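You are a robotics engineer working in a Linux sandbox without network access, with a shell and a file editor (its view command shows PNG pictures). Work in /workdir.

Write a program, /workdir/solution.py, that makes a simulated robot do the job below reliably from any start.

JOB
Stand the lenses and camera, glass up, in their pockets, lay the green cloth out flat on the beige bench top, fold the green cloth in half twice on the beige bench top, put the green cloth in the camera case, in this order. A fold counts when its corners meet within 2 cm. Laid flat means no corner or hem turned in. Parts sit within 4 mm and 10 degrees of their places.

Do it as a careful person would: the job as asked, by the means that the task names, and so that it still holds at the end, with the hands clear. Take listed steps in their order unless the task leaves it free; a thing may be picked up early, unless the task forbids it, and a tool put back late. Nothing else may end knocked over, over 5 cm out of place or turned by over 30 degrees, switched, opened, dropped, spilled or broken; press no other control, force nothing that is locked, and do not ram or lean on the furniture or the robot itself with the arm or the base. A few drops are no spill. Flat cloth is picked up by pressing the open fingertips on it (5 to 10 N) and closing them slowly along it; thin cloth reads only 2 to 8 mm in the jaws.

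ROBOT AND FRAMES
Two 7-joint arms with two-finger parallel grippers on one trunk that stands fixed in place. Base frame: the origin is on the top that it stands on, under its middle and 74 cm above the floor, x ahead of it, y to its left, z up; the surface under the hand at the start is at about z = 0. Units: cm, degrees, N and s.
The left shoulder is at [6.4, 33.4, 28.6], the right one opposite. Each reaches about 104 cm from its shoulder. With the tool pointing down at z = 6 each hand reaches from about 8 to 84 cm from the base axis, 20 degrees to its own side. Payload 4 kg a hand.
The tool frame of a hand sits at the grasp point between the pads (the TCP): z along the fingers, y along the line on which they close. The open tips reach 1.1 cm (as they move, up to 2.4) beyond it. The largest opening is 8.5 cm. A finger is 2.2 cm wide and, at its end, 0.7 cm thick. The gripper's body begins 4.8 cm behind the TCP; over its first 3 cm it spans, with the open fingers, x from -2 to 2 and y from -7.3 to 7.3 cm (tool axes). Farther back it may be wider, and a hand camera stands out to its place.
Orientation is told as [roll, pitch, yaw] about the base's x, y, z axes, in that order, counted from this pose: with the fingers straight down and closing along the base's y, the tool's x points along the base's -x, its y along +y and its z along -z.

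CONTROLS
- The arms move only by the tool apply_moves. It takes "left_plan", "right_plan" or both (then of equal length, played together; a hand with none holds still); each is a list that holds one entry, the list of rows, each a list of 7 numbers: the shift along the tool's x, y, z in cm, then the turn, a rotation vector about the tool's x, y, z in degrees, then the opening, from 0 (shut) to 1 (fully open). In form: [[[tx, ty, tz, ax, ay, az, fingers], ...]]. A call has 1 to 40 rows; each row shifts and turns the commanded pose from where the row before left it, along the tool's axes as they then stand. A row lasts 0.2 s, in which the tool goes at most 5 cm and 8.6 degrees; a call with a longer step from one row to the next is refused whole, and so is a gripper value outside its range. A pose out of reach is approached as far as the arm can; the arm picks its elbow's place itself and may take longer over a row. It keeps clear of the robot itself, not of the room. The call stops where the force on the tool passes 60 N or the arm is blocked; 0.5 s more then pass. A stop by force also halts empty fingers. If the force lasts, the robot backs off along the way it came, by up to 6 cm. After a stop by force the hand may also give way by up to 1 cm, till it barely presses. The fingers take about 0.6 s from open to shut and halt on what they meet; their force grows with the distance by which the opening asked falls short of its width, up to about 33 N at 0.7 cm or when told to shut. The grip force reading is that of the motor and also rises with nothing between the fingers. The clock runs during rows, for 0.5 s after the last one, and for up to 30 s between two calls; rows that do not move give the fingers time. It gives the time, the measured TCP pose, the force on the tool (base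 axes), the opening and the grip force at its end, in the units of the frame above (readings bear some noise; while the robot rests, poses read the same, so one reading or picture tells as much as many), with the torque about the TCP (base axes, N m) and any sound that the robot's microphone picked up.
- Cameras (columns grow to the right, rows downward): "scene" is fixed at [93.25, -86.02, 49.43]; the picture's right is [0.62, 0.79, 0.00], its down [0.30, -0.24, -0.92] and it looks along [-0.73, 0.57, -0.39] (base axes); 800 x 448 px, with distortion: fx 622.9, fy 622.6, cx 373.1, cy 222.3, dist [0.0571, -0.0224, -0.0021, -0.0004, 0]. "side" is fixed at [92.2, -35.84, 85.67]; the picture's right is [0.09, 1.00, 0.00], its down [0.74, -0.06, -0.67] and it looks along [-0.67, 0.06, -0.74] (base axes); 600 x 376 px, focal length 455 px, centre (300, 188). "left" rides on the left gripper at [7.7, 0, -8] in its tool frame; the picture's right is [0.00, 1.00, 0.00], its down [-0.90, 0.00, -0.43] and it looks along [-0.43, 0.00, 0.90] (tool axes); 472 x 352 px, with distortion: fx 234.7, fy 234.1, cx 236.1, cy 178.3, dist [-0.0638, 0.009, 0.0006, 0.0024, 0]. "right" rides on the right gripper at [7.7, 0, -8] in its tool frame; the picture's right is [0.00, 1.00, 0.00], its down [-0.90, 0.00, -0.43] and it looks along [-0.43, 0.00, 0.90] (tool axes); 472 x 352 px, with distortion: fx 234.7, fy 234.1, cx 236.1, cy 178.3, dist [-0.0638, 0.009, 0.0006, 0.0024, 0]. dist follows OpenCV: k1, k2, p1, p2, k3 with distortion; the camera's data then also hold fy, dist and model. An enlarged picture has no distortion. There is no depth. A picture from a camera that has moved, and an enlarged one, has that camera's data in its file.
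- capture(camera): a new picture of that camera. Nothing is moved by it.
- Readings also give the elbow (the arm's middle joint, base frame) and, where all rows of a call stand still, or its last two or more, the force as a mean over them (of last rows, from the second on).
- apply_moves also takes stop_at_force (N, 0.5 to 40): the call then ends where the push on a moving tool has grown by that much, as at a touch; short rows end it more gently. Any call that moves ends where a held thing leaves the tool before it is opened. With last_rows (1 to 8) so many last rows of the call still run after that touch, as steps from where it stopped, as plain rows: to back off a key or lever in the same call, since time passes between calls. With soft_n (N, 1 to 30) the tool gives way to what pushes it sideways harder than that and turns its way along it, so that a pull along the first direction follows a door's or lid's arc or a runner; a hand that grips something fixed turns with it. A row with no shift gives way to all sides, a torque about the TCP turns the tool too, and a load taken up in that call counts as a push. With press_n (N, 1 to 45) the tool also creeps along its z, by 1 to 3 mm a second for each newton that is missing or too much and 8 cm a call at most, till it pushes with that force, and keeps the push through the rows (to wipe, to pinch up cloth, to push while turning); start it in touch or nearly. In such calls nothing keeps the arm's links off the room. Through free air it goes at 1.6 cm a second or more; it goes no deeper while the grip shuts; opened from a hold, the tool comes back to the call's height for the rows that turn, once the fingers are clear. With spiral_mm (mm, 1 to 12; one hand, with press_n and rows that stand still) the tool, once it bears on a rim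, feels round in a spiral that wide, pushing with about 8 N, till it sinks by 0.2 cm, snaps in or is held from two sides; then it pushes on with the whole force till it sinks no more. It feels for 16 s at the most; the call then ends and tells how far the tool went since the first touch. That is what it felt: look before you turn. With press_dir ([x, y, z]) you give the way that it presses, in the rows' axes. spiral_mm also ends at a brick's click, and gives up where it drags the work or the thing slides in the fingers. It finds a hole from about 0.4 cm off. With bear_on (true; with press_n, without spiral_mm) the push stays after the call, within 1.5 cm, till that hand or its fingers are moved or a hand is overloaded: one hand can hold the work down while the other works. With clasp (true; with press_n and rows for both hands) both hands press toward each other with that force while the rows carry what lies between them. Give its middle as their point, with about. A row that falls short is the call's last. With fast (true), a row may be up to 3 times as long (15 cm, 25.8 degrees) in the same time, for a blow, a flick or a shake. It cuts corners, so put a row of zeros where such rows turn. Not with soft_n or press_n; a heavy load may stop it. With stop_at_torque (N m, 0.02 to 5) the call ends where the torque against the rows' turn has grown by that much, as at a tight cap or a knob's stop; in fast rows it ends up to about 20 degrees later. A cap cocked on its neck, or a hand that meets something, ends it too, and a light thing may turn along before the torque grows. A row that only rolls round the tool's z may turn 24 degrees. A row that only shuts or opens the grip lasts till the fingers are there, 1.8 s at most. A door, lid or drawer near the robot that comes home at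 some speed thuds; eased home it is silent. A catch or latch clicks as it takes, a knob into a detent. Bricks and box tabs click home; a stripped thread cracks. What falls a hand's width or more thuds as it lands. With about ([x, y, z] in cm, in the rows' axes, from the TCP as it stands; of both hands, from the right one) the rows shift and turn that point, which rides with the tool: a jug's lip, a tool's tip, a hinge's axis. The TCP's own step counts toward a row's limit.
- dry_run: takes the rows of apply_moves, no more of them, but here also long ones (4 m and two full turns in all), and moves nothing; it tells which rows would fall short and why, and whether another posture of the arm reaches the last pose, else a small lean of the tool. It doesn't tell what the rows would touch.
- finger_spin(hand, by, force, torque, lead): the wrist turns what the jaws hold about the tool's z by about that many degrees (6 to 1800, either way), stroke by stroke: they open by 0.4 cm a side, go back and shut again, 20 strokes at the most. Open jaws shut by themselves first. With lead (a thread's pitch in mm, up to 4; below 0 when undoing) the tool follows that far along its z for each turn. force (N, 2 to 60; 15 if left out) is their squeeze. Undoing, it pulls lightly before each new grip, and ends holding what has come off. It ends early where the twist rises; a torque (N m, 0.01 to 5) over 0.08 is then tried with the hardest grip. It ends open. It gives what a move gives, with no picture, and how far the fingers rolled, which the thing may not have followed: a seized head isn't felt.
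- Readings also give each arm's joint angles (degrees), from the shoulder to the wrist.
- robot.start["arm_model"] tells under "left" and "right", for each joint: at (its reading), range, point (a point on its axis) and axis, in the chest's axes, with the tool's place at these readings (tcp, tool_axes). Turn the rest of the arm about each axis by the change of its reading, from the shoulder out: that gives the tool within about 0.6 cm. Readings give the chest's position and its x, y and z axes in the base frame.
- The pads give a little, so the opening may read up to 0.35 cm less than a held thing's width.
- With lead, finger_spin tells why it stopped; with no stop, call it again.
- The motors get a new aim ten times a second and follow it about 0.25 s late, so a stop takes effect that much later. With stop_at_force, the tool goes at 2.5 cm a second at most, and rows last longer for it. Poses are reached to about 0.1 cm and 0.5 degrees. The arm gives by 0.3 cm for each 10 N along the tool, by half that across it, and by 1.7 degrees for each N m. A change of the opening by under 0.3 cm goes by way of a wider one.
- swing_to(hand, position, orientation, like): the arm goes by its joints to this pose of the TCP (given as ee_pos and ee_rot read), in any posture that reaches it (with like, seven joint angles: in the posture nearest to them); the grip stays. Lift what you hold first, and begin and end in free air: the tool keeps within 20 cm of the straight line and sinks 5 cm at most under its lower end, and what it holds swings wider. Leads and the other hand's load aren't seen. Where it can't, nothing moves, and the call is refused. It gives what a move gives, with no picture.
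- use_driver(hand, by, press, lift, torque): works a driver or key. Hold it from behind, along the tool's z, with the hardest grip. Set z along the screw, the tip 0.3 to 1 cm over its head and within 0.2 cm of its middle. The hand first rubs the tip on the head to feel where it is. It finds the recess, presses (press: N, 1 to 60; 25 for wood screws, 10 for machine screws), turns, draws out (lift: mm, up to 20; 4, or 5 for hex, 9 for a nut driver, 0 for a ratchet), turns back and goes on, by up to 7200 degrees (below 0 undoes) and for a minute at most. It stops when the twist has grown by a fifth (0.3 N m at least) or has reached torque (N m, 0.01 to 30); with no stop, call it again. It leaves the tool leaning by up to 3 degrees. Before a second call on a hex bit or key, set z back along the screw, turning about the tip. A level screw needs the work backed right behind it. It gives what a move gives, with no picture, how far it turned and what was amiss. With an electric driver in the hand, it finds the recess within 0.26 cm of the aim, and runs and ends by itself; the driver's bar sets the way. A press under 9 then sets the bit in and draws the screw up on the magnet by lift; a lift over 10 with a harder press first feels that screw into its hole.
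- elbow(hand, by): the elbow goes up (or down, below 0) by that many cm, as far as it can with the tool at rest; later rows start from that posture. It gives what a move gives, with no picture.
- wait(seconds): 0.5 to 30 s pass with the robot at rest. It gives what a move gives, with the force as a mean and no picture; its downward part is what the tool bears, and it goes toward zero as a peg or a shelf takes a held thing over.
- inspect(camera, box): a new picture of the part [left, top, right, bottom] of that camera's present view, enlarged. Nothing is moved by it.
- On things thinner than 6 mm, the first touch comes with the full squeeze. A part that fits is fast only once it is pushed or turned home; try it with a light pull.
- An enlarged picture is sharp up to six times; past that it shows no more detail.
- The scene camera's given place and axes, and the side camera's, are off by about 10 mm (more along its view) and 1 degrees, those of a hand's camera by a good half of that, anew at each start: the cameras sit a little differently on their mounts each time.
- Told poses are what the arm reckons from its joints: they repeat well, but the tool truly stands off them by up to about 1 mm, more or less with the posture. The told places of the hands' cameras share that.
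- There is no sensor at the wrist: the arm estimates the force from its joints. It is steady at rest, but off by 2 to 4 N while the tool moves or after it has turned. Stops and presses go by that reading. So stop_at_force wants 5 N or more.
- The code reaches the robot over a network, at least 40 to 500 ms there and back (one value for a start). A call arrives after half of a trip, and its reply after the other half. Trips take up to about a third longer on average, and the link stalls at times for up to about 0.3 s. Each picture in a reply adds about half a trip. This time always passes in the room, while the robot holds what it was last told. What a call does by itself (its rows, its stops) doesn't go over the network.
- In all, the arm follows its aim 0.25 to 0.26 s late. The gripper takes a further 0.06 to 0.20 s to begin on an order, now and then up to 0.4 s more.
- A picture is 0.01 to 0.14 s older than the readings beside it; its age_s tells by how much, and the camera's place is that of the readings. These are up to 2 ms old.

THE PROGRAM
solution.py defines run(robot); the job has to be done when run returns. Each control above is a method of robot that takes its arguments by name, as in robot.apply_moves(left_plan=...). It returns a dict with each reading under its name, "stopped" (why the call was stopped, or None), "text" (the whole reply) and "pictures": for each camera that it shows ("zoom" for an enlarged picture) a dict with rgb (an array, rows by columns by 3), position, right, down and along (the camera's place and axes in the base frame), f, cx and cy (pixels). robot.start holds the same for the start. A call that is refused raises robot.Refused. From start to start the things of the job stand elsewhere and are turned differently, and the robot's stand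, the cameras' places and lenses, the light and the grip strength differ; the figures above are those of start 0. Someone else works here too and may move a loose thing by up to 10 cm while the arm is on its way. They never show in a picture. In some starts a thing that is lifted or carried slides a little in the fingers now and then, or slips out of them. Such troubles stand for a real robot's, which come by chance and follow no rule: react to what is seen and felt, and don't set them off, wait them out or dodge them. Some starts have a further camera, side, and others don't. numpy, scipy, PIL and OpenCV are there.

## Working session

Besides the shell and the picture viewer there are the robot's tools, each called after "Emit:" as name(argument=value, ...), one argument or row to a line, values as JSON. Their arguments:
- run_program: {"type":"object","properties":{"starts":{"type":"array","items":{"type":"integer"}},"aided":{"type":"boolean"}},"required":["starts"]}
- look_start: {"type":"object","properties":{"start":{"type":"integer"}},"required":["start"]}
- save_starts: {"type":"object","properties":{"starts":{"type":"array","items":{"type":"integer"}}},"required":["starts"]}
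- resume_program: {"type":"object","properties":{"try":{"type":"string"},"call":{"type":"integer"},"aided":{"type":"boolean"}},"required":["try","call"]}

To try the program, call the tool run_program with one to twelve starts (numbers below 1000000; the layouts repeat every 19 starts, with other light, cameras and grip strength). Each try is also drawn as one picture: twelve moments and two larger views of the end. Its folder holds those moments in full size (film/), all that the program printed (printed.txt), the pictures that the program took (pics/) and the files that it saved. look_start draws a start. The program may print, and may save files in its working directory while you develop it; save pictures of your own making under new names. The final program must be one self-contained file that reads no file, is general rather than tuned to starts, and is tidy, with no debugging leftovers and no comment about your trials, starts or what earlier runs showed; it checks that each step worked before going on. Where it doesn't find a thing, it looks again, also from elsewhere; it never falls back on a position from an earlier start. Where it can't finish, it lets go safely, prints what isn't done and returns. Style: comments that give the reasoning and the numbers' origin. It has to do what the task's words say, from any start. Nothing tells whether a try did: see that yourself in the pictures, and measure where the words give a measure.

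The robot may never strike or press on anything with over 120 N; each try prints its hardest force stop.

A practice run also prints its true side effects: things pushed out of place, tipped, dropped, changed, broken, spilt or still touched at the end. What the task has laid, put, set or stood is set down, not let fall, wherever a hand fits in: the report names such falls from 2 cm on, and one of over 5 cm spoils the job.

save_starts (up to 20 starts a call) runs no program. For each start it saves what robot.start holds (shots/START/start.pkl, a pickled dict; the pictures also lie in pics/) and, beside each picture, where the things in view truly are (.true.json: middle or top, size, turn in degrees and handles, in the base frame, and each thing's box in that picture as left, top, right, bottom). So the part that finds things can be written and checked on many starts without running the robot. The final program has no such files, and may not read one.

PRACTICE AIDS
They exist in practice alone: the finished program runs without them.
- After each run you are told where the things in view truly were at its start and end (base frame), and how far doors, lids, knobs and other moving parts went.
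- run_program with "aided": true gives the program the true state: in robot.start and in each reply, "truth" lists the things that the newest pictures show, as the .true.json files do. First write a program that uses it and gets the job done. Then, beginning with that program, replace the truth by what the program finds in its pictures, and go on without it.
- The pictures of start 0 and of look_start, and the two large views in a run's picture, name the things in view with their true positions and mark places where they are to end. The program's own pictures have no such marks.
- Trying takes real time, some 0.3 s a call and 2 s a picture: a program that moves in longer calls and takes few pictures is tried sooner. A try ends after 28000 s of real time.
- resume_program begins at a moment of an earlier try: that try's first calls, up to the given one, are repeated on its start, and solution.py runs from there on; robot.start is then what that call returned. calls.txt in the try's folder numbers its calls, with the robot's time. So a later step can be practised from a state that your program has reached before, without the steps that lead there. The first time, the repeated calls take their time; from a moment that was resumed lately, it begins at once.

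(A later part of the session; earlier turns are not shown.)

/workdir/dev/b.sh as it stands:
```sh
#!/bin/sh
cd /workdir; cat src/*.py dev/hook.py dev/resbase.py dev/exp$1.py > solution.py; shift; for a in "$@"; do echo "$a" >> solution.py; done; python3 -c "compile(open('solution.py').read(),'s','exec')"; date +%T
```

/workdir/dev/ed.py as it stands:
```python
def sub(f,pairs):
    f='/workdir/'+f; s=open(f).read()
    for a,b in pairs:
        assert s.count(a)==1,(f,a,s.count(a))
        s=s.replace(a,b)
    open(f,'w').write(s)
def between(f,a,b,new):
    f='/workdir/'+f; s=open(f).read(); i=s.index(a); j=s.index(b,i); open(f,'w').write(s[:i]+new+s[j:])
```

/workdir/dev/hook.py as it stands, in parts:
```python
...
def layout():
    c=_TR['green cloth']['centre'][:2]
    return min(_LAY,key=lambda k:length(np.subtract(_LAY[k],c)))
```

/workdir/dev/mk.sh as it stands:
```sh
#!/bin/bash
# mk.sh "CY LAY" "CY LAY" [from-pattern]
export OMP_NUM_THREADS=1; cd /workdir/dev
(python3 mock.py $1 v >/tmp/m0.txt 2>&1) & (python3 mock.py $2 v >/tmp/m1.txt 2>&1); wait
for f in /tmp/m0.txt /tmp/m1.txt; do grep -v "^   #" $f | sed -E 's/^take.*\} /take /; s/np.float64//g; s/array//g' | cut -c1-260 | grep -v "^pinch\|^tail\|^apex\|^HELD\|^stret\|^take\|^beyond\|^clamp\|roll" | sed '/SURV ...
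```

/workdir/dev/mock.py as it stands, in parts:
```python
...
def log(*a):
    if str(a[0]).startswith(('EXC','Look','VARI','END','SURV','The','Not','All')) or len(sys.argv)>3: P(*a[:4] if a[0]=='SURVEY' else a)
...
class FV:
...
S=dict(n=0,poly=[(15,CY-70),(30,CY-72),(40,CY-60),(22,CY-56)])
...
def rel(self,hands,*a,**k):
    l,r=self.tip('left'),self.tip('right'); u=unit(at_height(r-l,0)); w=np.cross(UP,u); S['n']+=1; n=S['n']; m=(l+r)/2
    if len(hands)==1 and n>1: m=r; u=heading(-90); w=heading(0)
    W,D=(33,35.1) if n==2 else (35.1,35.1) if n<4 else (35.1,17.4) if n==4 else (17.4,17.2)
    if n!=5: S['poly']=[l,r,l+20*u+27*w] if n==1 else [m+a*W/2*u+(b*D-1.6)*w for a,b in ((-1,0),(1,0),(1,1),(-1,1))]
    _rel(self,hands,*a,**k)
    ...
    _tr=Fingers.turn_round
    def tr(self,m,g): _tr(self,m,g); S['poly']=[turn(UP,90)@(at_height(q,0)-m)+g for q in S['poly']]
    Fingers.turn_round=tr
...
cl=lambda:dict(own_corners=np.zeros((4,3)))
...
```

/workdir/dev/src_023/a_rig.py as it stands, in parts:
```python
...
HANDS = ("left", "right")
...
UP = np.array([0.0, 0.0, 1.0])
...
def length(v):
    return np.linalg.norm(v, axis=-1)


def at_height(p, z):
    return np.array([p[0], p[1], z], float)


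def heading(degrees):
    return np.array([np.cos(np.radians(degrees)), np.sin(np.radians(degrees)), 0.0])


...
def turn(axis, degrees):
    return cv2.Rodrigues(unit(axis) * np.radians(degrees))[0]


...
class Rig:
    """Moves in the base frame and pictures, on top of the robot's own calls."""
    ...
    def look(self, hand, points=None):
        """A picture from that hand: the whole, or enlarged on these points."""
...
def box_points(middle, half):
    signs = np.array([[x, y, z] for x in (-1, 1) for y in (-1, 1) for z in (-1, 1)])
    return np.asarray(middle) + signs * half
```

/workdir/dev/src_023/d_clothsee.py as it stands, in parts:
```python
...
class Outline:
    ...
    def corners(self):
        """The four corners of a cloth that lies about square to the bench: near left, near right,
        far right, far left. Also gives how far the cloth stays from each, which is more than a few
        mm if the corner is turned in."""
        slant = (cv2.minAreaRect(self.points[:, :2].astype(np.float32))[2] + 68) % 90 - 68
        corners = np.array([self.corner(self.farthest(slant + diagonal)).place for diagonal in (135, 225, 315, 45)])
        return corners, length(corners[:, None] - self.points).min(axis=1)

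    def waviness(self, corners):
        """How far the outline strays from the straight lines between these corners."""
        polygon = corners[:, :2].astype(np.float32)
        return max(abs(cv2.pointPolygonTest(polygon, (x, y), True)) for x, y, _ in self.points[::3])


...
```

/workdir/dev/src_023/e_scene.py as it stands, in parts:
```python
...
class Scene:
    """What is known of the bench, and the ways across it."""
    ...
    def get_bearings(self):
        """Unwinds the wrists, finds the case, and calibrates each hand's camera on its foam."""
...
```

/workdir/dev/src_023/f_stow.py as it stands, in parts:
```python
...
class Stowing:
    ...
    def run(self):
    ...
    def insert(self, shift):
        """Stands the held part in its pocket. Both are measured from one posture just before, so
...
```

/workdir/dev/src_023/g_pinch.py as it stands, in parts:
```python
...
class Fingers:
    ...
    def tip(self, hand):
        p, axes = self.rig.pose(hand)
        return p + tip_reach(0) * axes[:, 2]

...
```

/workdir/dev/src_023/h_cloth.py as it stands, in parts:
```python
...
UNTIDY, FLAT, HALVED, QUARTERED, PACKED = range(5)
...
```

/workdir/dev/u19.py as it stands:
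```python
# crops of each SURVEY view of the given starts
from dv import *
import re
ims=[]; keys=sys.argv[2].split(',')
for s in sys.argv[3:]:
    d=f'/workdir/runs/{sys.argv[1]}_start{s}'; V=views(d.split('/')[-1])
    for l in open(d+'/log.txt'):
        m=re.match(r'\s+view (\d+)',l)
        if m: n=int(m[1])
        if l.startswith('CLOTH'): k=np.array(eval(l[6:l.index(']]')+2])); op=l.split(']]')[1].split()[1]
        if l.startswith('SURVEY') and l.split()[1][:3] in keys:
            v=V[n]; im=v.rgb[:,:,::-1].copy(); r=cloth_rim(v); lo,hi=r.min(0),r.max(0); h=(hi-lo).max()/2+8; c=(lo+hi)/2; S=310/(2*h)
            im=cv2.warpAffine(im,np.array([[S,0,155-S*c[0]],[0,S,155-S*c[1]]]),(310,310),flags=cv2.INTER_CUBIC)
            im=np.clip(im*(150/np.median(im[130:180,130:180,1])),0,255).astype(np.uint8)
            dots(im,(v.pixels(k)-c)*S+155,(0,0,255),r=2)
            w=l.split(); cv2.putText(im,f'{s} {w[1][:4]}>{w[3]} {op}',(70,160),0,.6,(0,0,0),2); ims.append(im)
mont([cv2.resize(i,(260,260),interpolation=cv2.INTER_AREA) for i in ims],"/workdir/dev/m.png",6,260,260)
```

```bash
cd /workdir/dev && sed -i "s#f='/workdir/'+f#f='/workdir/'+(f if '/' in f else 'src/'+f)#" ed.py && python3 /tmp/e.py && cat > exp16.py <<'E'

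_G=Fingers
class Fingers(_G):
    def peek(self,hand='right',at=None):
        self.rig.look(hand,box_points(self.tip(hand)+UP if at is None else at,3.5)); cl()
    def clamp(self,edge):
        log('CLAMP',edge); cl()
        try: _G.clamp(self,edge)
        finally: self.peek()
    def turn_round(self,o,*a):
        if Folding.last=='turn': note('turn',9,o)
        Folding.last='turn'; _G.turn_round(self,o,*a)
def note(last,s,o):
    t=cl(); c,g=o.corners(); k=np.array(t['own_corners']); D=np.sort(length(k[:,None]-k),axis=1)
    log('SURVEY',last,'->',s,'miss %.1f'%(D[:,1].max() if last=='halve' else D.max()),'area %.0f'%o.area,'gaps',g,'sides',length(c-np.roll(c,-1,0)),'wav %.2f'%o.waviness(c),c[:,:2].round(1).tolist())
_F=Folding
class Folding(_F):
    last='heap'; forced=False
    def hanging(self):
        f=self.fingers
        if self.last in('quarter',): log('HELD',self.last,[f.tip(h).round(2).tolist() for h in HANDS]); f.peek()
    def corner_below(self,hand):
        c=_F.corner_below(self,hand); log('corner',hand,c); cl(); return c
    def judge(self,o):
        s=_F.judge(self,o); note(self.last,s,o)
        T=_t.time()-_T0
        if not self.forced and s==FLAT and self.last=='shake_out' and KEY%3: self.forced=True; s=0; log('Looking again: FORCED')
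        if T>TMAX and s<QUARTERED or s==0 and T>TMAX-600: raise SystemExit
        return s
def _w(n):
    def f(self,*a):
        Folding.last=n; return getattr(_F,n)(self,*a)
    setattr(Folding,n,f)
for n in 'shake_out lay_again halve quarter pack'.split(): _w(n)
def go(robot):
    global KEY
    for t in robot.start.get('truth',[]):
        if 'centre' in t: _TR[t['name']]=t
    KEY=layout()
    rig=Rig(robot); scene=Scene(rig); scene.get_bearings(); f=Folding(scene)
    f.run(); log('END',f.stage)
TMAX=2200
E
cat > /tmp/e.py <<'E'
import sys; sys.path.insert(0,'/workdir/dev')
from ed import *
sub('dev/mock.py',[("def tr(self,m,g): _tr(self,m,g); S['poly']=[turn(UP,90)@(at_height(q,0)-m)+g for q in S['poly']]","def tr(self,o,g,out): _tr(self,o,g,out); S['poly']=[g+24.8*heading(45+90*k) for k in range(4)]; S['n']=3"),
("if n!=5:","if n not in(5,6):")])
E
python3 /tmp/e.py; ./b.sh 16; ./mk.sh "-9 0" "21 3" | head -70
```

```text
13:15:44
SURVEY heap -> 0
CLAMP [ 57.5 -41.    0. ]
  ! 41 ['shake_out', 'smooth_out', 'rel', 'release'] {'left': ((1.11), ([ 17., -26.,   3.]), ([ 80.,  45.,   0., 103.,  18.,   7.,  37.]))} gap 2.6 room 0.2 
  ! 42 ['survey', 'make_room', 'travel', 'glide'] {'left': ((1.09), ([ 17., -25.,  11.]), ([ 80.,  36.,   0., 103.,  10.,  13.,  45.]))} gap 2.6 room 8.0 
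SURVEY shake_out -> 0
SURVEY turn -> 9
SURVEY turn -> 9
SURVEY turn -> 9
SURVEY turn -> 1
SURVEY halve -> 2
CLAMP [ 57.5  -36.61   0.  ]
BELOW [ 54.5  -27.39   0.  ] [ 54.15 -40.2    0.  ]
SURVEY quarter -> 3
CLAMP [ 57.5  -41.07   0.  ]
SURVEY pack -> 0

SURVEY heap -> 0
CLAMP [ 57.5  -39.07   0.  ]
SURVEY shake_out -> 0
SURVEY turn -> 9
SURVEY turn -> 9
SURVEY turn -> 9
SURVEY turn -> 1
SURVEY halve -> 2
CLAMP [ 57.5  -29.11   0.  ]
BELOW [ 54.5  -19.89   0.  ] [ 54.15 -32.7    0.  ]
SURVEY quarter -> 3
CLAMP [ 57.5  -33.85   0.  ]
  ! 125 ['f', 'pack', 'rel', 'release'] {'right': ((1.03), ([31., 29., 11.]), ([ 75.,  68.,   0.,  29.,  15.,  90., -31.]))} gap 4.1 room 1.2 
  ! 127 ['see', 'look_at', 'travel', 'glide'] {'right': ((1.03), ([32., 28., 13.]), ([ 74.,  61.,   0.,  41.,  16.,  83., -41.]))} gap 4.1 room 6.5 
SURVEY pack -> 0
```

Emit:
run_program(
  starts=[143,144,145,146,147,148,149,150,151,152,155,161],
  aided=true,
)

```text
start 143: the program ran to its end; ended at 620 s after 234 calls; force stops 0; side effects: none; picture: runs/024_start143/film.png
truly, at the start (base frame, cm): silver lens middle [47.6, 13.6, 2.4], turned -94.0 degrees; black lens middle [38.4, 7.1, 3.6], turned 174.0 degrees; gold lens middle [52.4, 10.8, 3.0], turned -122.0 degrees; blue camera middle [33.6, 14.6, 2.4], turned -169.0 degrees; green cloth middle [24.9, -75.2, 1.8], its own corners [[23.6, -84.9, 0.1], [15.5, -78.7, 0.1], [34.7, -73.0, 0.1], [26.4, -82.2, 0.2]], 24% lying open; beige bench top top [16.5, -19.5, 0.0], turned 90.0 degrees; camera case top [39.9, -9.0, 1.3], turned 90.0 degrees; camera kit board middle [36.5, -4.5, 0.5], turned 90.0 degrees; camera case middle [36.5, -9.0, 2.2], turned 90.0 degrees
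truly, at the end (base frame, cm): silver lens middle [47.6, 13.6, 2.4], turned -94.0 degrees; black lens middle [38.4, 7.1, 3.6], turned 174.0 degrees; gold lens middle [52.4, 10.8, 3.0], turned -122.0 degrees; blue camera middle [33.6, 14.6, 2.4], turned -169.0 degrees; green cloth middle [35.7, -47.9, 0.3], its own corners [[49.2, -68.1, 0.4], [19.0, -62.7, 0.3], [19.5, -29.1, 0.1], [54.1, -34.8, 0.1]], 86% lying open; beige bench top top [16.5, -19.5, 0.0], turned 90.0 degrees; camera case top [39.9, -9.0, 1.3], turned 90.0 degrees; camera kit board middle [36.5, -4.5, 0.5], turned 90.0 degrees; camera case middle [36.5, -9.0, 2.2], turned 90.0 degrees

start 144: the program ran to its end; ended at 648 s after 234 calls; force stops 0; side effects: none; picture: runs/024_start144/film.png
truly, at the start (base frame, cm): silver lens middle [39.0, 8.5, 2.8], turned 85.0 degrees; black lens middle [25.1, 7.3, 3.6], turned 90.0 degrees; gold lens middle [48.8, 11.4, 3.0], turned -37.0 degrees; blue camera middle [28.1, 22.4, 2.0], turned -46.0 degrees; green cloth middle [27.0, -72.6, 2.0], its own corners [[26.6, -82.1, 0.1], [17.3, -76.5, 0.1], [34.3, -68.1, 0.1], [28.7, -77.9, 1.4]], 24% lying open; beige bench top top [16.5, -19.5, 0.0], turned 90.0 degrees; camera case top [39.9, -9.0, 1.3], turned 90.0 degrees; camera kit board middle [36.5, -4.5, 0.5], turned 90.0 degrees; camera case middle [36.5, -9.0, 2.2], turned 90.0 degrees
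truly, at the end (base frame, cm): silver lens middle [39.0, 8.5, 2.8], turned 85.0 degrees; black lens middle [25.1, 7.3, 3.6], turned 90.0 degrees; gold lens middle [48.8, 11.4, 3.0], turned -37.0 degrees; blue camera middle [28.1, 22.4, 2.0], turned -46.0 degrees; green cloth middle [35.1, -43.8, 0.1], its own corners [[55.1, -29.4, 1.2], [22.4, -25.7, 1.6], [14.7, -57.7, 0.1], [49.1, -63.3, 0.1]], 98% lying open; beige bench top top [16.5, -19.5, 0.0], turned 90.0 degrees; camera case top [39.9, -9.0, 1.3], turned 90.0 degrees; camera kit board middle [36.5, -4.5, 0.5], turned 90.0 degrees; camera case middle [36.5, -9.0, 2.2], turned 90.0 degrees

start 145: the program ran to its end; ended at 510 s after 194 calls; force stops 0; side effects: none; picture: runs/024_start145/film.png
truly, at the start (base frame, cm): silver lens middle [54.5, 43.1, 1.9], turned 120.0 degrees; black lens middle [25.1, 37.3, 3.6], turned 90.0 degrees; gold lens middle [35.1, 43.8, 2.1], turned -87.0 degrees; blue camera middle [42.2, 43.6, 2.5], turned -40.0 degrees; green cloth middle [28.9, -43.8, 1.8], its own corners [[25.2, -51.5, 0.1], [18.7, -43.2, 0.5], [36.4, -43.7, 1.6], [31.1, -51.4, 0.1]], 22% lying open; beige bench top top [16.5, 10.5, 0.0], turned 90.0 degrees; camera case top [39.9, 21.0, 1.3], turned 90.0 degrees; camera kit board middle [36.5, 25.5, 0.5], turned 90.0 degrees; camera case middle [36.5, 21.0, 2.2], turned 90.0 degrees
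truly, at the end (base frame, cm): silver lens middle [54.5, 43.1, 1.9], turned 120.0 degrees; black lens middle [25.1, 37.3, 3.6], turned 90.0 degrees; gold lens middle [35.1, 43.8, 2.1], turned -87.0 degrees; blue camera middle [42.2, 43.6, 2.5], turned -40.0 degrees; green cloth middle [36.5, -33.7, 0.1], its own corners [[19.3, -51.7, 1.4], [54.1, -50.7, 0.1], [53.6, -15.7, 0.1], [20.2, -18.4, 2.0]], 98% lying open; beige bench top top [16.5, 10.5, 0.0], turned 90.0 degrees; camera case top [39.9, 21.0, 1.3], turned 90.0 degrees; camera case middle [36.5, 21.0, 2.2], turned 90.0 degrees; camera kit board middle [36.5, 25.5, 0.5], turned 90.0 degrees

start 146: the program ran to its end; ended at 638 s after 226 calls; force stops 0; side effects: none; picture: runs/024_start146/film.png
truly, at the start (base frame, cm): silver lens middle [43.8, 13.5, 2.4], turned 6.0 degrees; black lens middle [47.2, 5.7, 3.6], turned 176.0 degrees; gold lens middle [51.5, 10.7, 3.0], turned 46.0 degrees; blue camera middle [29.3, 22.9, 2.0], turned -13.0 degrees; green cloth middle [28.2, -78.8, 2.0], its own corners [[24.3, -89.9, 0.1], [18.5, -78.2, 0.2], [39.1, -76.5, 1.3], [33.1, -85.4, 0.3]], 20% lying open; beige bench top top [16.5, -19.5, 0.0], turned 90.0 degrees; camera case top [39.9, -9.0, 1.3], turned 90.0 degrees; camera kit board middle [36.5, -4.5, 0.5], turned 90.0 degrees; camera case middle [36.5, -9.0, 2.2], turned 90.0 degrees
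truly, at the end (base frame, cm): silver lens middle [43.8, 13.5, 2.4], turned 6.0 degrees; black lens middle [47.2, 5.7, 3.6], turned 176.0 degrees; gold lens middle [51.5, 10.7, 3.0], turned 46.0 degrees; blue camera middle [29.3, 22.9, 2.0], turned -13.0 degrees; green cloth middle [36.6, -47.7, 0.4], its own corners [[22.8, -28.0, 0.6], [19.4, -60.2, 0.1], [44.2, -69.7, 0.1], [55.4, -37.5, 0.1]], 77% lying open; beige bench top top [16.5, -19.5, 0.0], turned 90.0 degrees; camera case top [39.9, -9.0, 1.3], turned 90.0 degrees; camera kit board middle [36.5, -4.5, 0.5], turned 90.0 degrees; camera case middle [36.5, -9.0, 2.2], turned 90.0 degrees

start 147: the program ran to its end; ended at 643 s after 249 calls; force stops 0; side effects: none; picture: runs/024_start147/film.png
truly, at the start (base frame, cm): silver lens middle [37.6, 44.4, 1.9], turned 56.0 degrees; black lens middle [35.5, 51.7, 2.7], turned -39.0 degrees; gold lens middle [55.9, 33.6, 2.1], turned -158.0 degrees; blue camera middle [29.3, 36.7, 2.9], turned -99.0 degrees; green cloth middle [22.5, -39.7, 1.8], its own corners [[22.8, -47.0, 0.1], [13.5, -44.0, 0.1], [30.1, -31.0, 0.1], [26.9, -45.6, 0.2]], 24% lying open; beige bench top top [16.5, 10.5, 0.0], turned 90.0 degrees; camera case top [39.9, 21.0, 1.3], turned 90.0 degrees; camera kit board middle [36.5, 25.5, 0.5], turned 90.0 degrees; camera case middle [36.5, 21.0, 2.2], turned 90.0 degrees
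truly, at the end (base frame, cm): silver lens middle [37.6, 44.4, 1.9], turned 56.0 degrees; black lens middle [35.5, 51.7, 2.7], turned -39.0 degrees; gold lens middle [55.9, 33.6, 2.1], turned -158.0 degrees; blue camera middle [29.3, 36.7, 2.9], turned -99.0 degrees; green cloth middle [36.0, -40.1, 0.4], its own corners [[45.1, -61.6, 0.1], [18.8, -52.1, 0.5], [21.9, -20.8, 0.8], [54.4, -31.2, 0.1]], 75% lying open; beige bench top top [16.5, 10.5, 0.0], turned 90.0 degrees; camera case top [39.9, 21.0, 1.3], turned 90.0 degrees; camera case middle [36.5, 21.0, 2.2], turned 90.0 degrees; camera kit board middle [36.5, 25.5, 0.5], turned 90.0 degrees

start 148: the program ran to its end; ended at 695 s after 244 calls; force stops 0; side effects: none; picture: runs/024_start148/film.png
truly, at the start (base frame, cm): silver lens middle [40.5, 16.1, 1.8], turned -5.0 degrees; black lens middle [48.2, 15.6, 1.4], turned 178.0 degrees; gold lens middle [31.3, 18.9, 2.1], turned -9.0 degrees; blue camera middle [47.0, 6.6, 2.9], turned -83.0 degrees; green cloth middle [24.3, -77.2, 1.7], its own corners [[18.1, -83.1, 0.1], [13.9, -72.8, 0.4], [39.1, -76.5, 0.3], [22.7, -84.1, 0.9]], 24% lying open; beige bench top top [16.5, -19.5, 0.0], turned 90.0 degrees; camera case top [39.9, -9.0, 1.3], turned 90.0 degrees; camera kit board middle [36.5, -4.5, 0.5], turned 90.0 degrees; camera case middle [36.5, -9.0, 2.2], turned 90.0 degrees
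truly, at the end (base frame, cm): silver lens middle [40.5, 16.1, 1.8], turned -5.0 degrees; black lens middle [48.2, 15.6, 1.4], turned 178.0 degrees; gold lens middle [31.3, 18.9, 2.1], turned -9.0 degrees; blue camera middle [47.0, 6.6, 2.9], turned -83.0 degrees; green cloth middle [27.8, -39.1, 1.2], its own corners [[22.6, -36.5, 7.3], [29.5, -30.5, 0.6], [33.7, -60.5, 0.5], [27.7, -42.5, 2.3]], 25% lying open; beige bench top top [16.5, -19.5, 0.0], turned 90.0 degrees; camera case top [39.9, -9.0, 1.3], turned 90.0 degrees; camera kit board middle [36.5, -4.5, 0.5], turned 90.0 degrees; camera case middle [36.5, -9.0, 2.2], turned 90.0 degrees

start 149: the program ran to its end; ended at 631 s after 235 calls; force stops 0; side effects: none; picture: runs/024_start149/film.png
truly, at the start (base frame, cm): silver lens middle [52.8, 6.8, 2.8], turned -36.0 degrees; black lens middle [55.6, 14.6, 2.7], turned 106.0 degrees; gold lens middle [39.6, 18.0, 2.1], turned 3.0 degrees; blue camera middle [46.3, 11.4, 2.9], turned 93.0 degrees; green cloth middle [18.4, -73.6, 1.9], its own corners [[19.6, -81.5, 0.1], [9.5, -78.8, 0.7], [25.3, -67.5, 0.1], [24.6, -78.9, 0.1]], 23% lying open; beige bench top top [16.5, -19.5, 0.0], turned 90.0 degrees; camera case top [39.9, -9.0, 1.3], turned 90.0 degrees; camera kit board middle [36.5, -4.5, 0.5], turned 90.0 degrees; camera case middle [36.5, -9.0, 2.2], turned 90.0 degrees
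truly, at the end (base frame, cm): silver lens middle [52.8, 6.8, 2.8], turned -36.0 degrees; black lens middle [55.6, 14.6, 2.7], turned 106.0 degrees; gold lens middle [39.6, 18.0, 2.1], turned 3.0 degrees; blue camera middle [46.3, 11.4, 2.9], turned 93.0 degrees; green cloth middle [34.2, -40.4, 0.2], its own corners [[51.2, -29.2, 0.2], [50.2, -57.1, 1.6], [15.7, -55.4, 0.1], [18.1, -28.5, 2.2]], 84% lying open; beige bench top top [16.5, -19.5, 0.0], turned 90.0 degrees; camera case top [39.9, -9.0, 1.3], turned 90.0 degrees; camera kit board middle [36.5, -4.5, 0.5], turned 90.0 degrees; camera case middle [36.5, -9.0, 2.2], turned 90.0 degrees

start 150: the program ran to its end; ended at 634 s after 234 calls; force stops 0; side effects: none; picture: runs/024_start150/film.png
truly, at the start (base frame, cm): silver lens middle [40.3, 7.3, 2.8], turned 90.0 degrees; black lens middle [34.3, 9.9, 3.6], turned -171.0 degrees; gold lens middle [51.9, 13.7, 2.1], turned 24.0 degrees; blue camera middle [44.2, 17.3, 2.0], turned 12.0 degrees; green cloth middle [23.0, -74.4, 2.1], its own corners [[22.7, -83.0, 0.1], [13.0, -77.3, 0.7], [31.6, -66.2, 0.1], [26.5, -80.3, 0.4]], 24% lying open; camera case top [39.9, -9.0, 1.3], turned 90.0 degrees; camera kit board middle [36.5, -4.5, 0.5], turned 90.0 degrees; camera case middle [36.5, -9.0, 2.2], turned 90.0 degrees
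truly, at the end (base frame, cm): silver lens middle [40.3, 7.3, 2.8], turned 90.0 degrees; black lens middle [34.3, 9.9, 3.6], turned -171.0 degrees; gold lens middle [51.9, 13.7, 2.1], turned 24.0 degrees; blue camera middle [44.2, 17.3, 2.0], turned 12.0 degrees; green cloth middle [35.2, -38.5, 0.3], its own corners [[53.9, -54.7, 1.1], [50.2, -21.2, 0.2], [21.5, -27.2, 3.8], [18.5, -55.7, 0.6]], 87% lying open; beige bench top top [16.5, -19.5, 0.0], turned 90.0 degrees; camera case top [39.9, -9.0, 1.3], turned 90.0 degrees; camera kit board middle [36.5, -4.5, 0.5], turned 90.0 degrees; camera case middle [36.5, -9.0, 2.2], turned 90.0 degrees

start 151: the program ran to its end; ended at 421 s after 174 calls; force stops 0; side effects: none; picture: runs/024_start151/film.png
truly, at the start (base frame, cm): silver lens middle [40.3, 37.3, 2.8], turned 90.0 degrees; black lens middle [46.7, 45.3, 1.4], turned -180.0 degrees; gold lens middle [35.1, 37.3, 3.0], turned 41.0 degrees; blue camera middle [24.5, 47.5, 2.0], turned -60.0 degrees; green cloth middle [18.5, -43.6, 1.7], its own corners [[18.5, -52.7, 0.1], [9.2, -46.3, 0.4], [28.7, -39.9, 0.1], [20.5, -50.8, 0.1]], 25% lying open; camera case top [39.9, 21.0, 1.3], turned 90.0 degrees; camera kit board middle [36.5, 25.5, 0.5], turned 90.0 degrees; camera case middle [36.5, 21.0, 2.2], turned 90.0 degrees
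truly, at the end (base frame, cm): silver lens middle [40.3, 37.3, 2.8], turned 90.0 degrees; black lens middle [46.7, 45.3, 1.4], turned -180.0 degrees; gold lens middle [35.1, 37.3, 3.0], turned 41.0 degrees; blue camera middle [24.5, 47.5, 2.0], turned -60.0 degrees; green cloth middle [39.6, 21.5, 1.6], its own corners [[31.6, 29.4, 1.7], [30.5, 29.2, 2.1], [30.4, 29.4, 1.4], [31.9, 30.0, 1.7]], 25% lying open; beige bench top top [16.5, 10.5, 0.0], turned 90.0 degrees; camera case top [39.9, 21.0, 1.3], turned 90.0 degrees; camera case middle [36.5, 21.0, 2.2], turned 90.0 degrees; camera kit board middle [36.5, 25.5, 0.5], turned 90.0 degrees

start 152: the program ran to its end; ended at 589 s after 238 calls; force stops 0; side effects: none; picture: runs/024_start152/film.png
truly, at the start (base frame, cm): silver lens middle [45.5, 8.2, 2.8], turned -157.0 degrees; black lens middle [30.3, 17.3, 2.7], turned -10.0 degrees; gold lens middle [51.9, 5.3, 3.0], turned 37.0 degrees; blue camera middle [50.6, 14.5, 2.0], turned 2.0 degrees; green cloth middle [27.1, -67.5, 1.6], its own corners [[22.1, -74.5, 0.1], [18.0, -68.2, 0.1], [40.0, -69.1, 0.1], [25.6, -75.7, 0.1]], 27% lying open; beige bench top top [16.5, -19.5, 0.0], turned 90.0 degrees; camera case top [39.9, -9.0, 1.3], turned 90.0 degrees; camera kit board middle [36.5, -4.5, 0.5], turned 90.0 degrees; camera case middle [36.5, -9.0, 2.2], turned 90.0 degrees
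truly, at the end (base frame, cm): silver lens middle [45.5, 8.2, 2.8], turned -157.0 degrees; black lens middle [30.3, 17.3, 2.7], turned -10.0 degrees; gold lens middle [51.9, 5.3, 3.0], turned 37.0 degrees; blue camera middle [50.6, 14.5, 2.0], turned 2.0 degrees; green cloth middle [39.5, -47.8, 0.2], its own corners [[53.6, -27.4, 0.3], [19.9, -34.1, 0.1], [26.2, -68.8, 0.2], [57.9, -62.3, 0.0]], 94% lying open; beige bench top top [16.5, -19.5, 0.0], turned 90.0 degrees; camera case top [39.9, -9.0, 1.3], turned 90.0 degrees; camera kit board middle [36.5, -4.5, 0.5], turned 90.0 degrees; camera case middle [36.5, -9.0, 2.2], turned 90.0 degrees

start 155: the program ran to its end; ended at 645 s after 258 calls; force stops 0; side effects: none; picture: runs/024_start155/film.png
truly, at the start (base frame, cm): silver lens middle [53.9, 49.9, 1.9], turned -162.0 degrees; black lens middle [36.7, 40.5, 3.6], turned -156.0 degrees; gold lens middle [31.6, 35.6, 3.0], turned 71.0 degrees; blue camera middle [42.8, 44.6, 2.4], turned -61.0 degrees; green cloth middle [23.2, -37.6, 2.0], its own corners [[19.7, -47.1, 0.1], [14.1, -37.3, 0.2], [32.0, -37.2, 0.1], [25.2, -44.0, 0.1]], 22% lying open; beige bench top top [16.5, 10.5, 0.0], turned 90.0 degrees; camera case top [39.9, 21.0, 1.3], turned 90.0 degrees; camera kit board middle [36.5, 25.5, 0.5], turned 90.0 degrees; camera case middle [36.5, 21.0, 2.2], turned 90.0 degrees
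truly, at the end (base frame, cm): silver lens middle [53.9, 49.9, 1.9], turned -162.0 degrees; black lens middle [36.7, 40.5, 3.6], turned -156.0 degrees; gold lens middle [31.6, 35.6, 3.0], turned 71.0 degrees; blue camera middle [42.8, 44.6, 2.4], turned -61.0 degrees; green cloth middle [36.5, -40.5, 0.5], its own corners [[47.4, -61.5, 1.1], [54.7, -32.8, 0.1], [25.2, -18.1, 0.1], [19.6, -52.1, 0.4]], 71% lying open; beige bench top top [16.5, 10.5, 0.0], turned 90.0 degrees; camera case top [39.9, 21.0, 1.3], turned 90.0 degrees; camera case middle [36.5, 21.0, 2.2], turned 90.0 degrees; camera kit board middle [36.5, 25.5, 0.5], turned 90.0 degrees

start 161: the program ran to its end; ended at 457 s after 202 calls; force stops 0; side effects: none; picture: runs/024_start161/film.png
truly, at the start (base frame, cm): silver lens middle [40.0, 47.9, 1.9], turned 0.0 degrees; black lens middle [35.3, 44.7, 1.4], turned 0.0 degrees; gold lens middle [36.4, 54.1, 2.1], turned 20.0 degrees; blue camera middle [55.5, 36.3, 2.4], turned -109.0 degrees; green cloth middle [24.8, -38.3, 1.6], its own corners [[21.4, -46.1, 0.1], [14.0, -38.5, 1.0], [39.0, -30.8, 0.1], [25.1, -45.9, 0.3]], 28% lying open; beige bench top top [16.5, 10.5, 0.0], turned 90.0 degrees; camera case top [39.9, 21.0, 1.3], turned 90.0 degrees; camera kit board middle [36.5, 25.5, 0.5], turned 90.0 degrees; camera case middle [36.5, 21.0, 2.2], turned 90.0 degrees
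truly, at the end (base frame, cm): silver lens middle [40.0, 47.9, 1.9], turned 0.0 degrees; black lens middle [35.3, 44.7, 1.4], turned 0.0 degrees; gold lens middle [36.4, 54.1, 2.1], turned 20.0 degrees; blue camera middle [55.5, 36.3, 2.4], turned -109.0 degrees; green cloth middle [29.1, -30.5, 1.5], its own corners [[26.6, -25.1, 2.2], [37.2, -18.3, 0.4], [26.6, -43.8, 0.1], [23.6, -21.2, 0.1]], 25% lying open; beige bench top top [16.5, 10.5, 0.0], turned 90.0 degrees; camera case top [39.9, 21.0, 1.3], turned 90.0 degrees; camera case middle [36.5, 21.0, 2.2], turned 90.0 degrees; camera kit board middle [36.5, 25.5, 0.5], turned 90.0 degrees
```

```bash
cd /workdir/dev; cp -r ../src src_024; python3 sum.py 024; python3 u19.py 024 sha,tur,lay 143 145 146 147 149
```

```text
143 [heap>0 0.24] R t63 t66 L s40 a106 C.15 s32 [shak>1 0.98] !FORCED [turn>9 0.96] [turn>9 0.89] [turn>9 0.92] [turn>0 0.76] ^ R ^ R t94 !the cloth's tail can't be got hol [shak>0 0.19] R t96 L L s39 a101 C.15 s29 [shak>0 0.88] [turn>9 0.79] [turn>9 0.8] [turn>9 0.94] [turn>0 0.86]
144 [heap>0 0.24] ^ R t68 t69 L s40 a107 C.16 s32 [shak>1 0.98] !FORCED [turn>9 0.97] [turn>9 0.93] [turn>9 0.94] [turn>0 0.76] ^ R t93 l L s37 a103 C.16 s31 [shak>0 0.28] R t103 ^ ^ L s40 a102 C.16 s32 [shak>0 0.98]
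145 [heap>0 0.22] R t67 L s40 a105 ^ C.17 s33 [shak>1 0.98] L R [halv>2 0.51 m0.9] C.21 ^ ^ L [quar>0 0.26 m0.8] R t99 !the cloth's tail can't be got hol [shak>0 0.21] R t105 t109 L s40 a101 C.17 s33 [shak>0 0.98]
146 [heap>0 0.2] R t92 l L ?the fingers get no fi t100 L s40 a111 C.16 s31 [shak>1 0.98] !FORCED [turn>9 0.97] [turn>9 0.85] [turn>9 0.89] [turn>0 0.76] !the cloth can't be reached there. [lay_>0 0.76] !the cloth can't be reached there. [lay_>0 0.76] ^ R(11) t69 ^ ^ L s40 a103 C.16 s32 [shak>0 0.94] [turn>9 0.94] [turn>9 0.87] [turn>9 0.88] [turn>0 0.77]
147 [heap>0 0.24] R t93 L L s40 a107 C.16 s31 [shak>0 0.93] [turn>9 0.92] [turn>9 0.87] [turn>9 0.91] [turn>0 0.79] R t113 !the cloth's tail can't be got hol [shak>0 0.14] ^ R t99 t100 t98 L L s40 a109 C.16 s32 [shak>0 0.97] [turn>9 0.97] [turn>9 0.88] [turn>9 0.92] [turn>0 0.75]
148 [heap>0 0.24] R t94 L s40 a110 C.16 s32 [shak>0 0.98] [turn>9 0.97] [turn>9 0.91] [turn>9 0.91] [turn>0 0.8] R t82 ^ L s39 a109 C.16 s30 [shak>0 0.88] [turn>9 0.85] [turn>9 0.78] [turn>9 0.92] [turn>0 0.73] R R t34 ^ L s40 a105 !the lowest point wasn't the next [shak>0 0.25]
149 [heap>0 0.23] ^ R t91 !the cloth's tail can't be got hol [shak>0 0.19] R t100 t106 t106 t108 ^ L s40 a116 C.15 s29 [shak>0 0.96] [turn>9 0.97] [turn>9 0.98] [turn>9 0.89] [turn>0 0.85] l R ^ ^ L R L [lay_>0 0.98] ^ L(13) R [lay_>0 0.98] R t97 ^ L s40 a102 C.15 s29 [shak>0 0.84]
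150 [heap>0 0.24] R t95 l L s40 a110 C.17 s29 [shak>0 0.93] [turn>9 0.94] [turn>9 0.86] [turn>9 0.91] [turn>0 0.78] R R t66 L s39 a103 C.21 s31 [shak>0 0.52] r R t102 !the cloth's tail can't be got hol [shak>0 0.17] R t89 ^ L s40 a103 C.17 s29 [shak>0 0.87]
151 [heap>0 0.25] R t85 t87 l L ?the fingers get no fi t107 L s40 a105 C.16 s32 [shak>1 0.98] ^ L R [halv>2 0.51 m0.4] C.2 l ^ l ^ ^ L ^ L [quar>3 0.26 m1.1] C.31 [pack>4 0.25 m1.7] END 4
152 [heap>0 0.27] R t95 L L s40 a108 C.16 s28 [shak>0 0.84] [turn>9 0.83] [turn>9 0.81] [turn>9 0.94] [turn>0 0.94] !the right hand fell short of its [lay_>0 0.94] !the right hand fell short of its [lay_>0 0.94] !the right hand fell short of its [shak>0 0.94] !the right hand fell short of its [turn>0 0.94] !the right hand fell short of its [lay_>0 0.94] !the right hand fell short of its [lay_>0 0.94] !the right hand fell short of its [shak>0 0.94] !the right hand fell short of its [turn>0 0.94] !the right hand fell short of its [lay_>0 0.94] !the right hand fell short of its [lay_>0 0.94] !the right hand fell short of its [shak>0 0.94] !the right hand fell short of its [turn>0 0.94] !the right hand fell short of its [lay_>0 0.94] !the right hand fell short of its [lay_>0 0.94] !the right hand fell short of its [shak>0 0.94] !the right hand fell short of its [turn>0 0.94] !the right hand fell short of its [lay_>0 0.94] !the right hand fell short of its [lay_>0 0.94] !the right hand fell short of its [shak>0 0.94] !the right hand fell short of its [turn>0 0.94] !the right hand fell short of its [lay_>0 0.94] !the right hand fell short of its END 0
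155 [heap>0 0.22] ^ R t82 l L ?the fingers get no fi t80 l l ?the fingers get no fi t84 ^ L s40 a107 C.15 s30 [shak>0 0.89] [turn>9 0.88] [turn>9 0.83] [turn>9 0.92] [turn>0 0.82] R t94 !the cloth's tail can't be got hol [shak>0 0.2] R t95 t96 t99 l L s40 a100 C.15 s31 [shak>0 0.96] [turn>9 0.96] [turn>9 0.85] [turn>9 0.87] [turn>0 0.71]
161 [heap>0 0.28] R t98 L L s40 a110 !the corner doesn't come to hang o [shak>0 0.31] ^ R t76 L s40 a107 !the corner doesn't come to hang o [shak>0 0.34] R t96 ^ ^ L s40 a106 !the corner doesn't come to hang o [shak>0 0.25]
```

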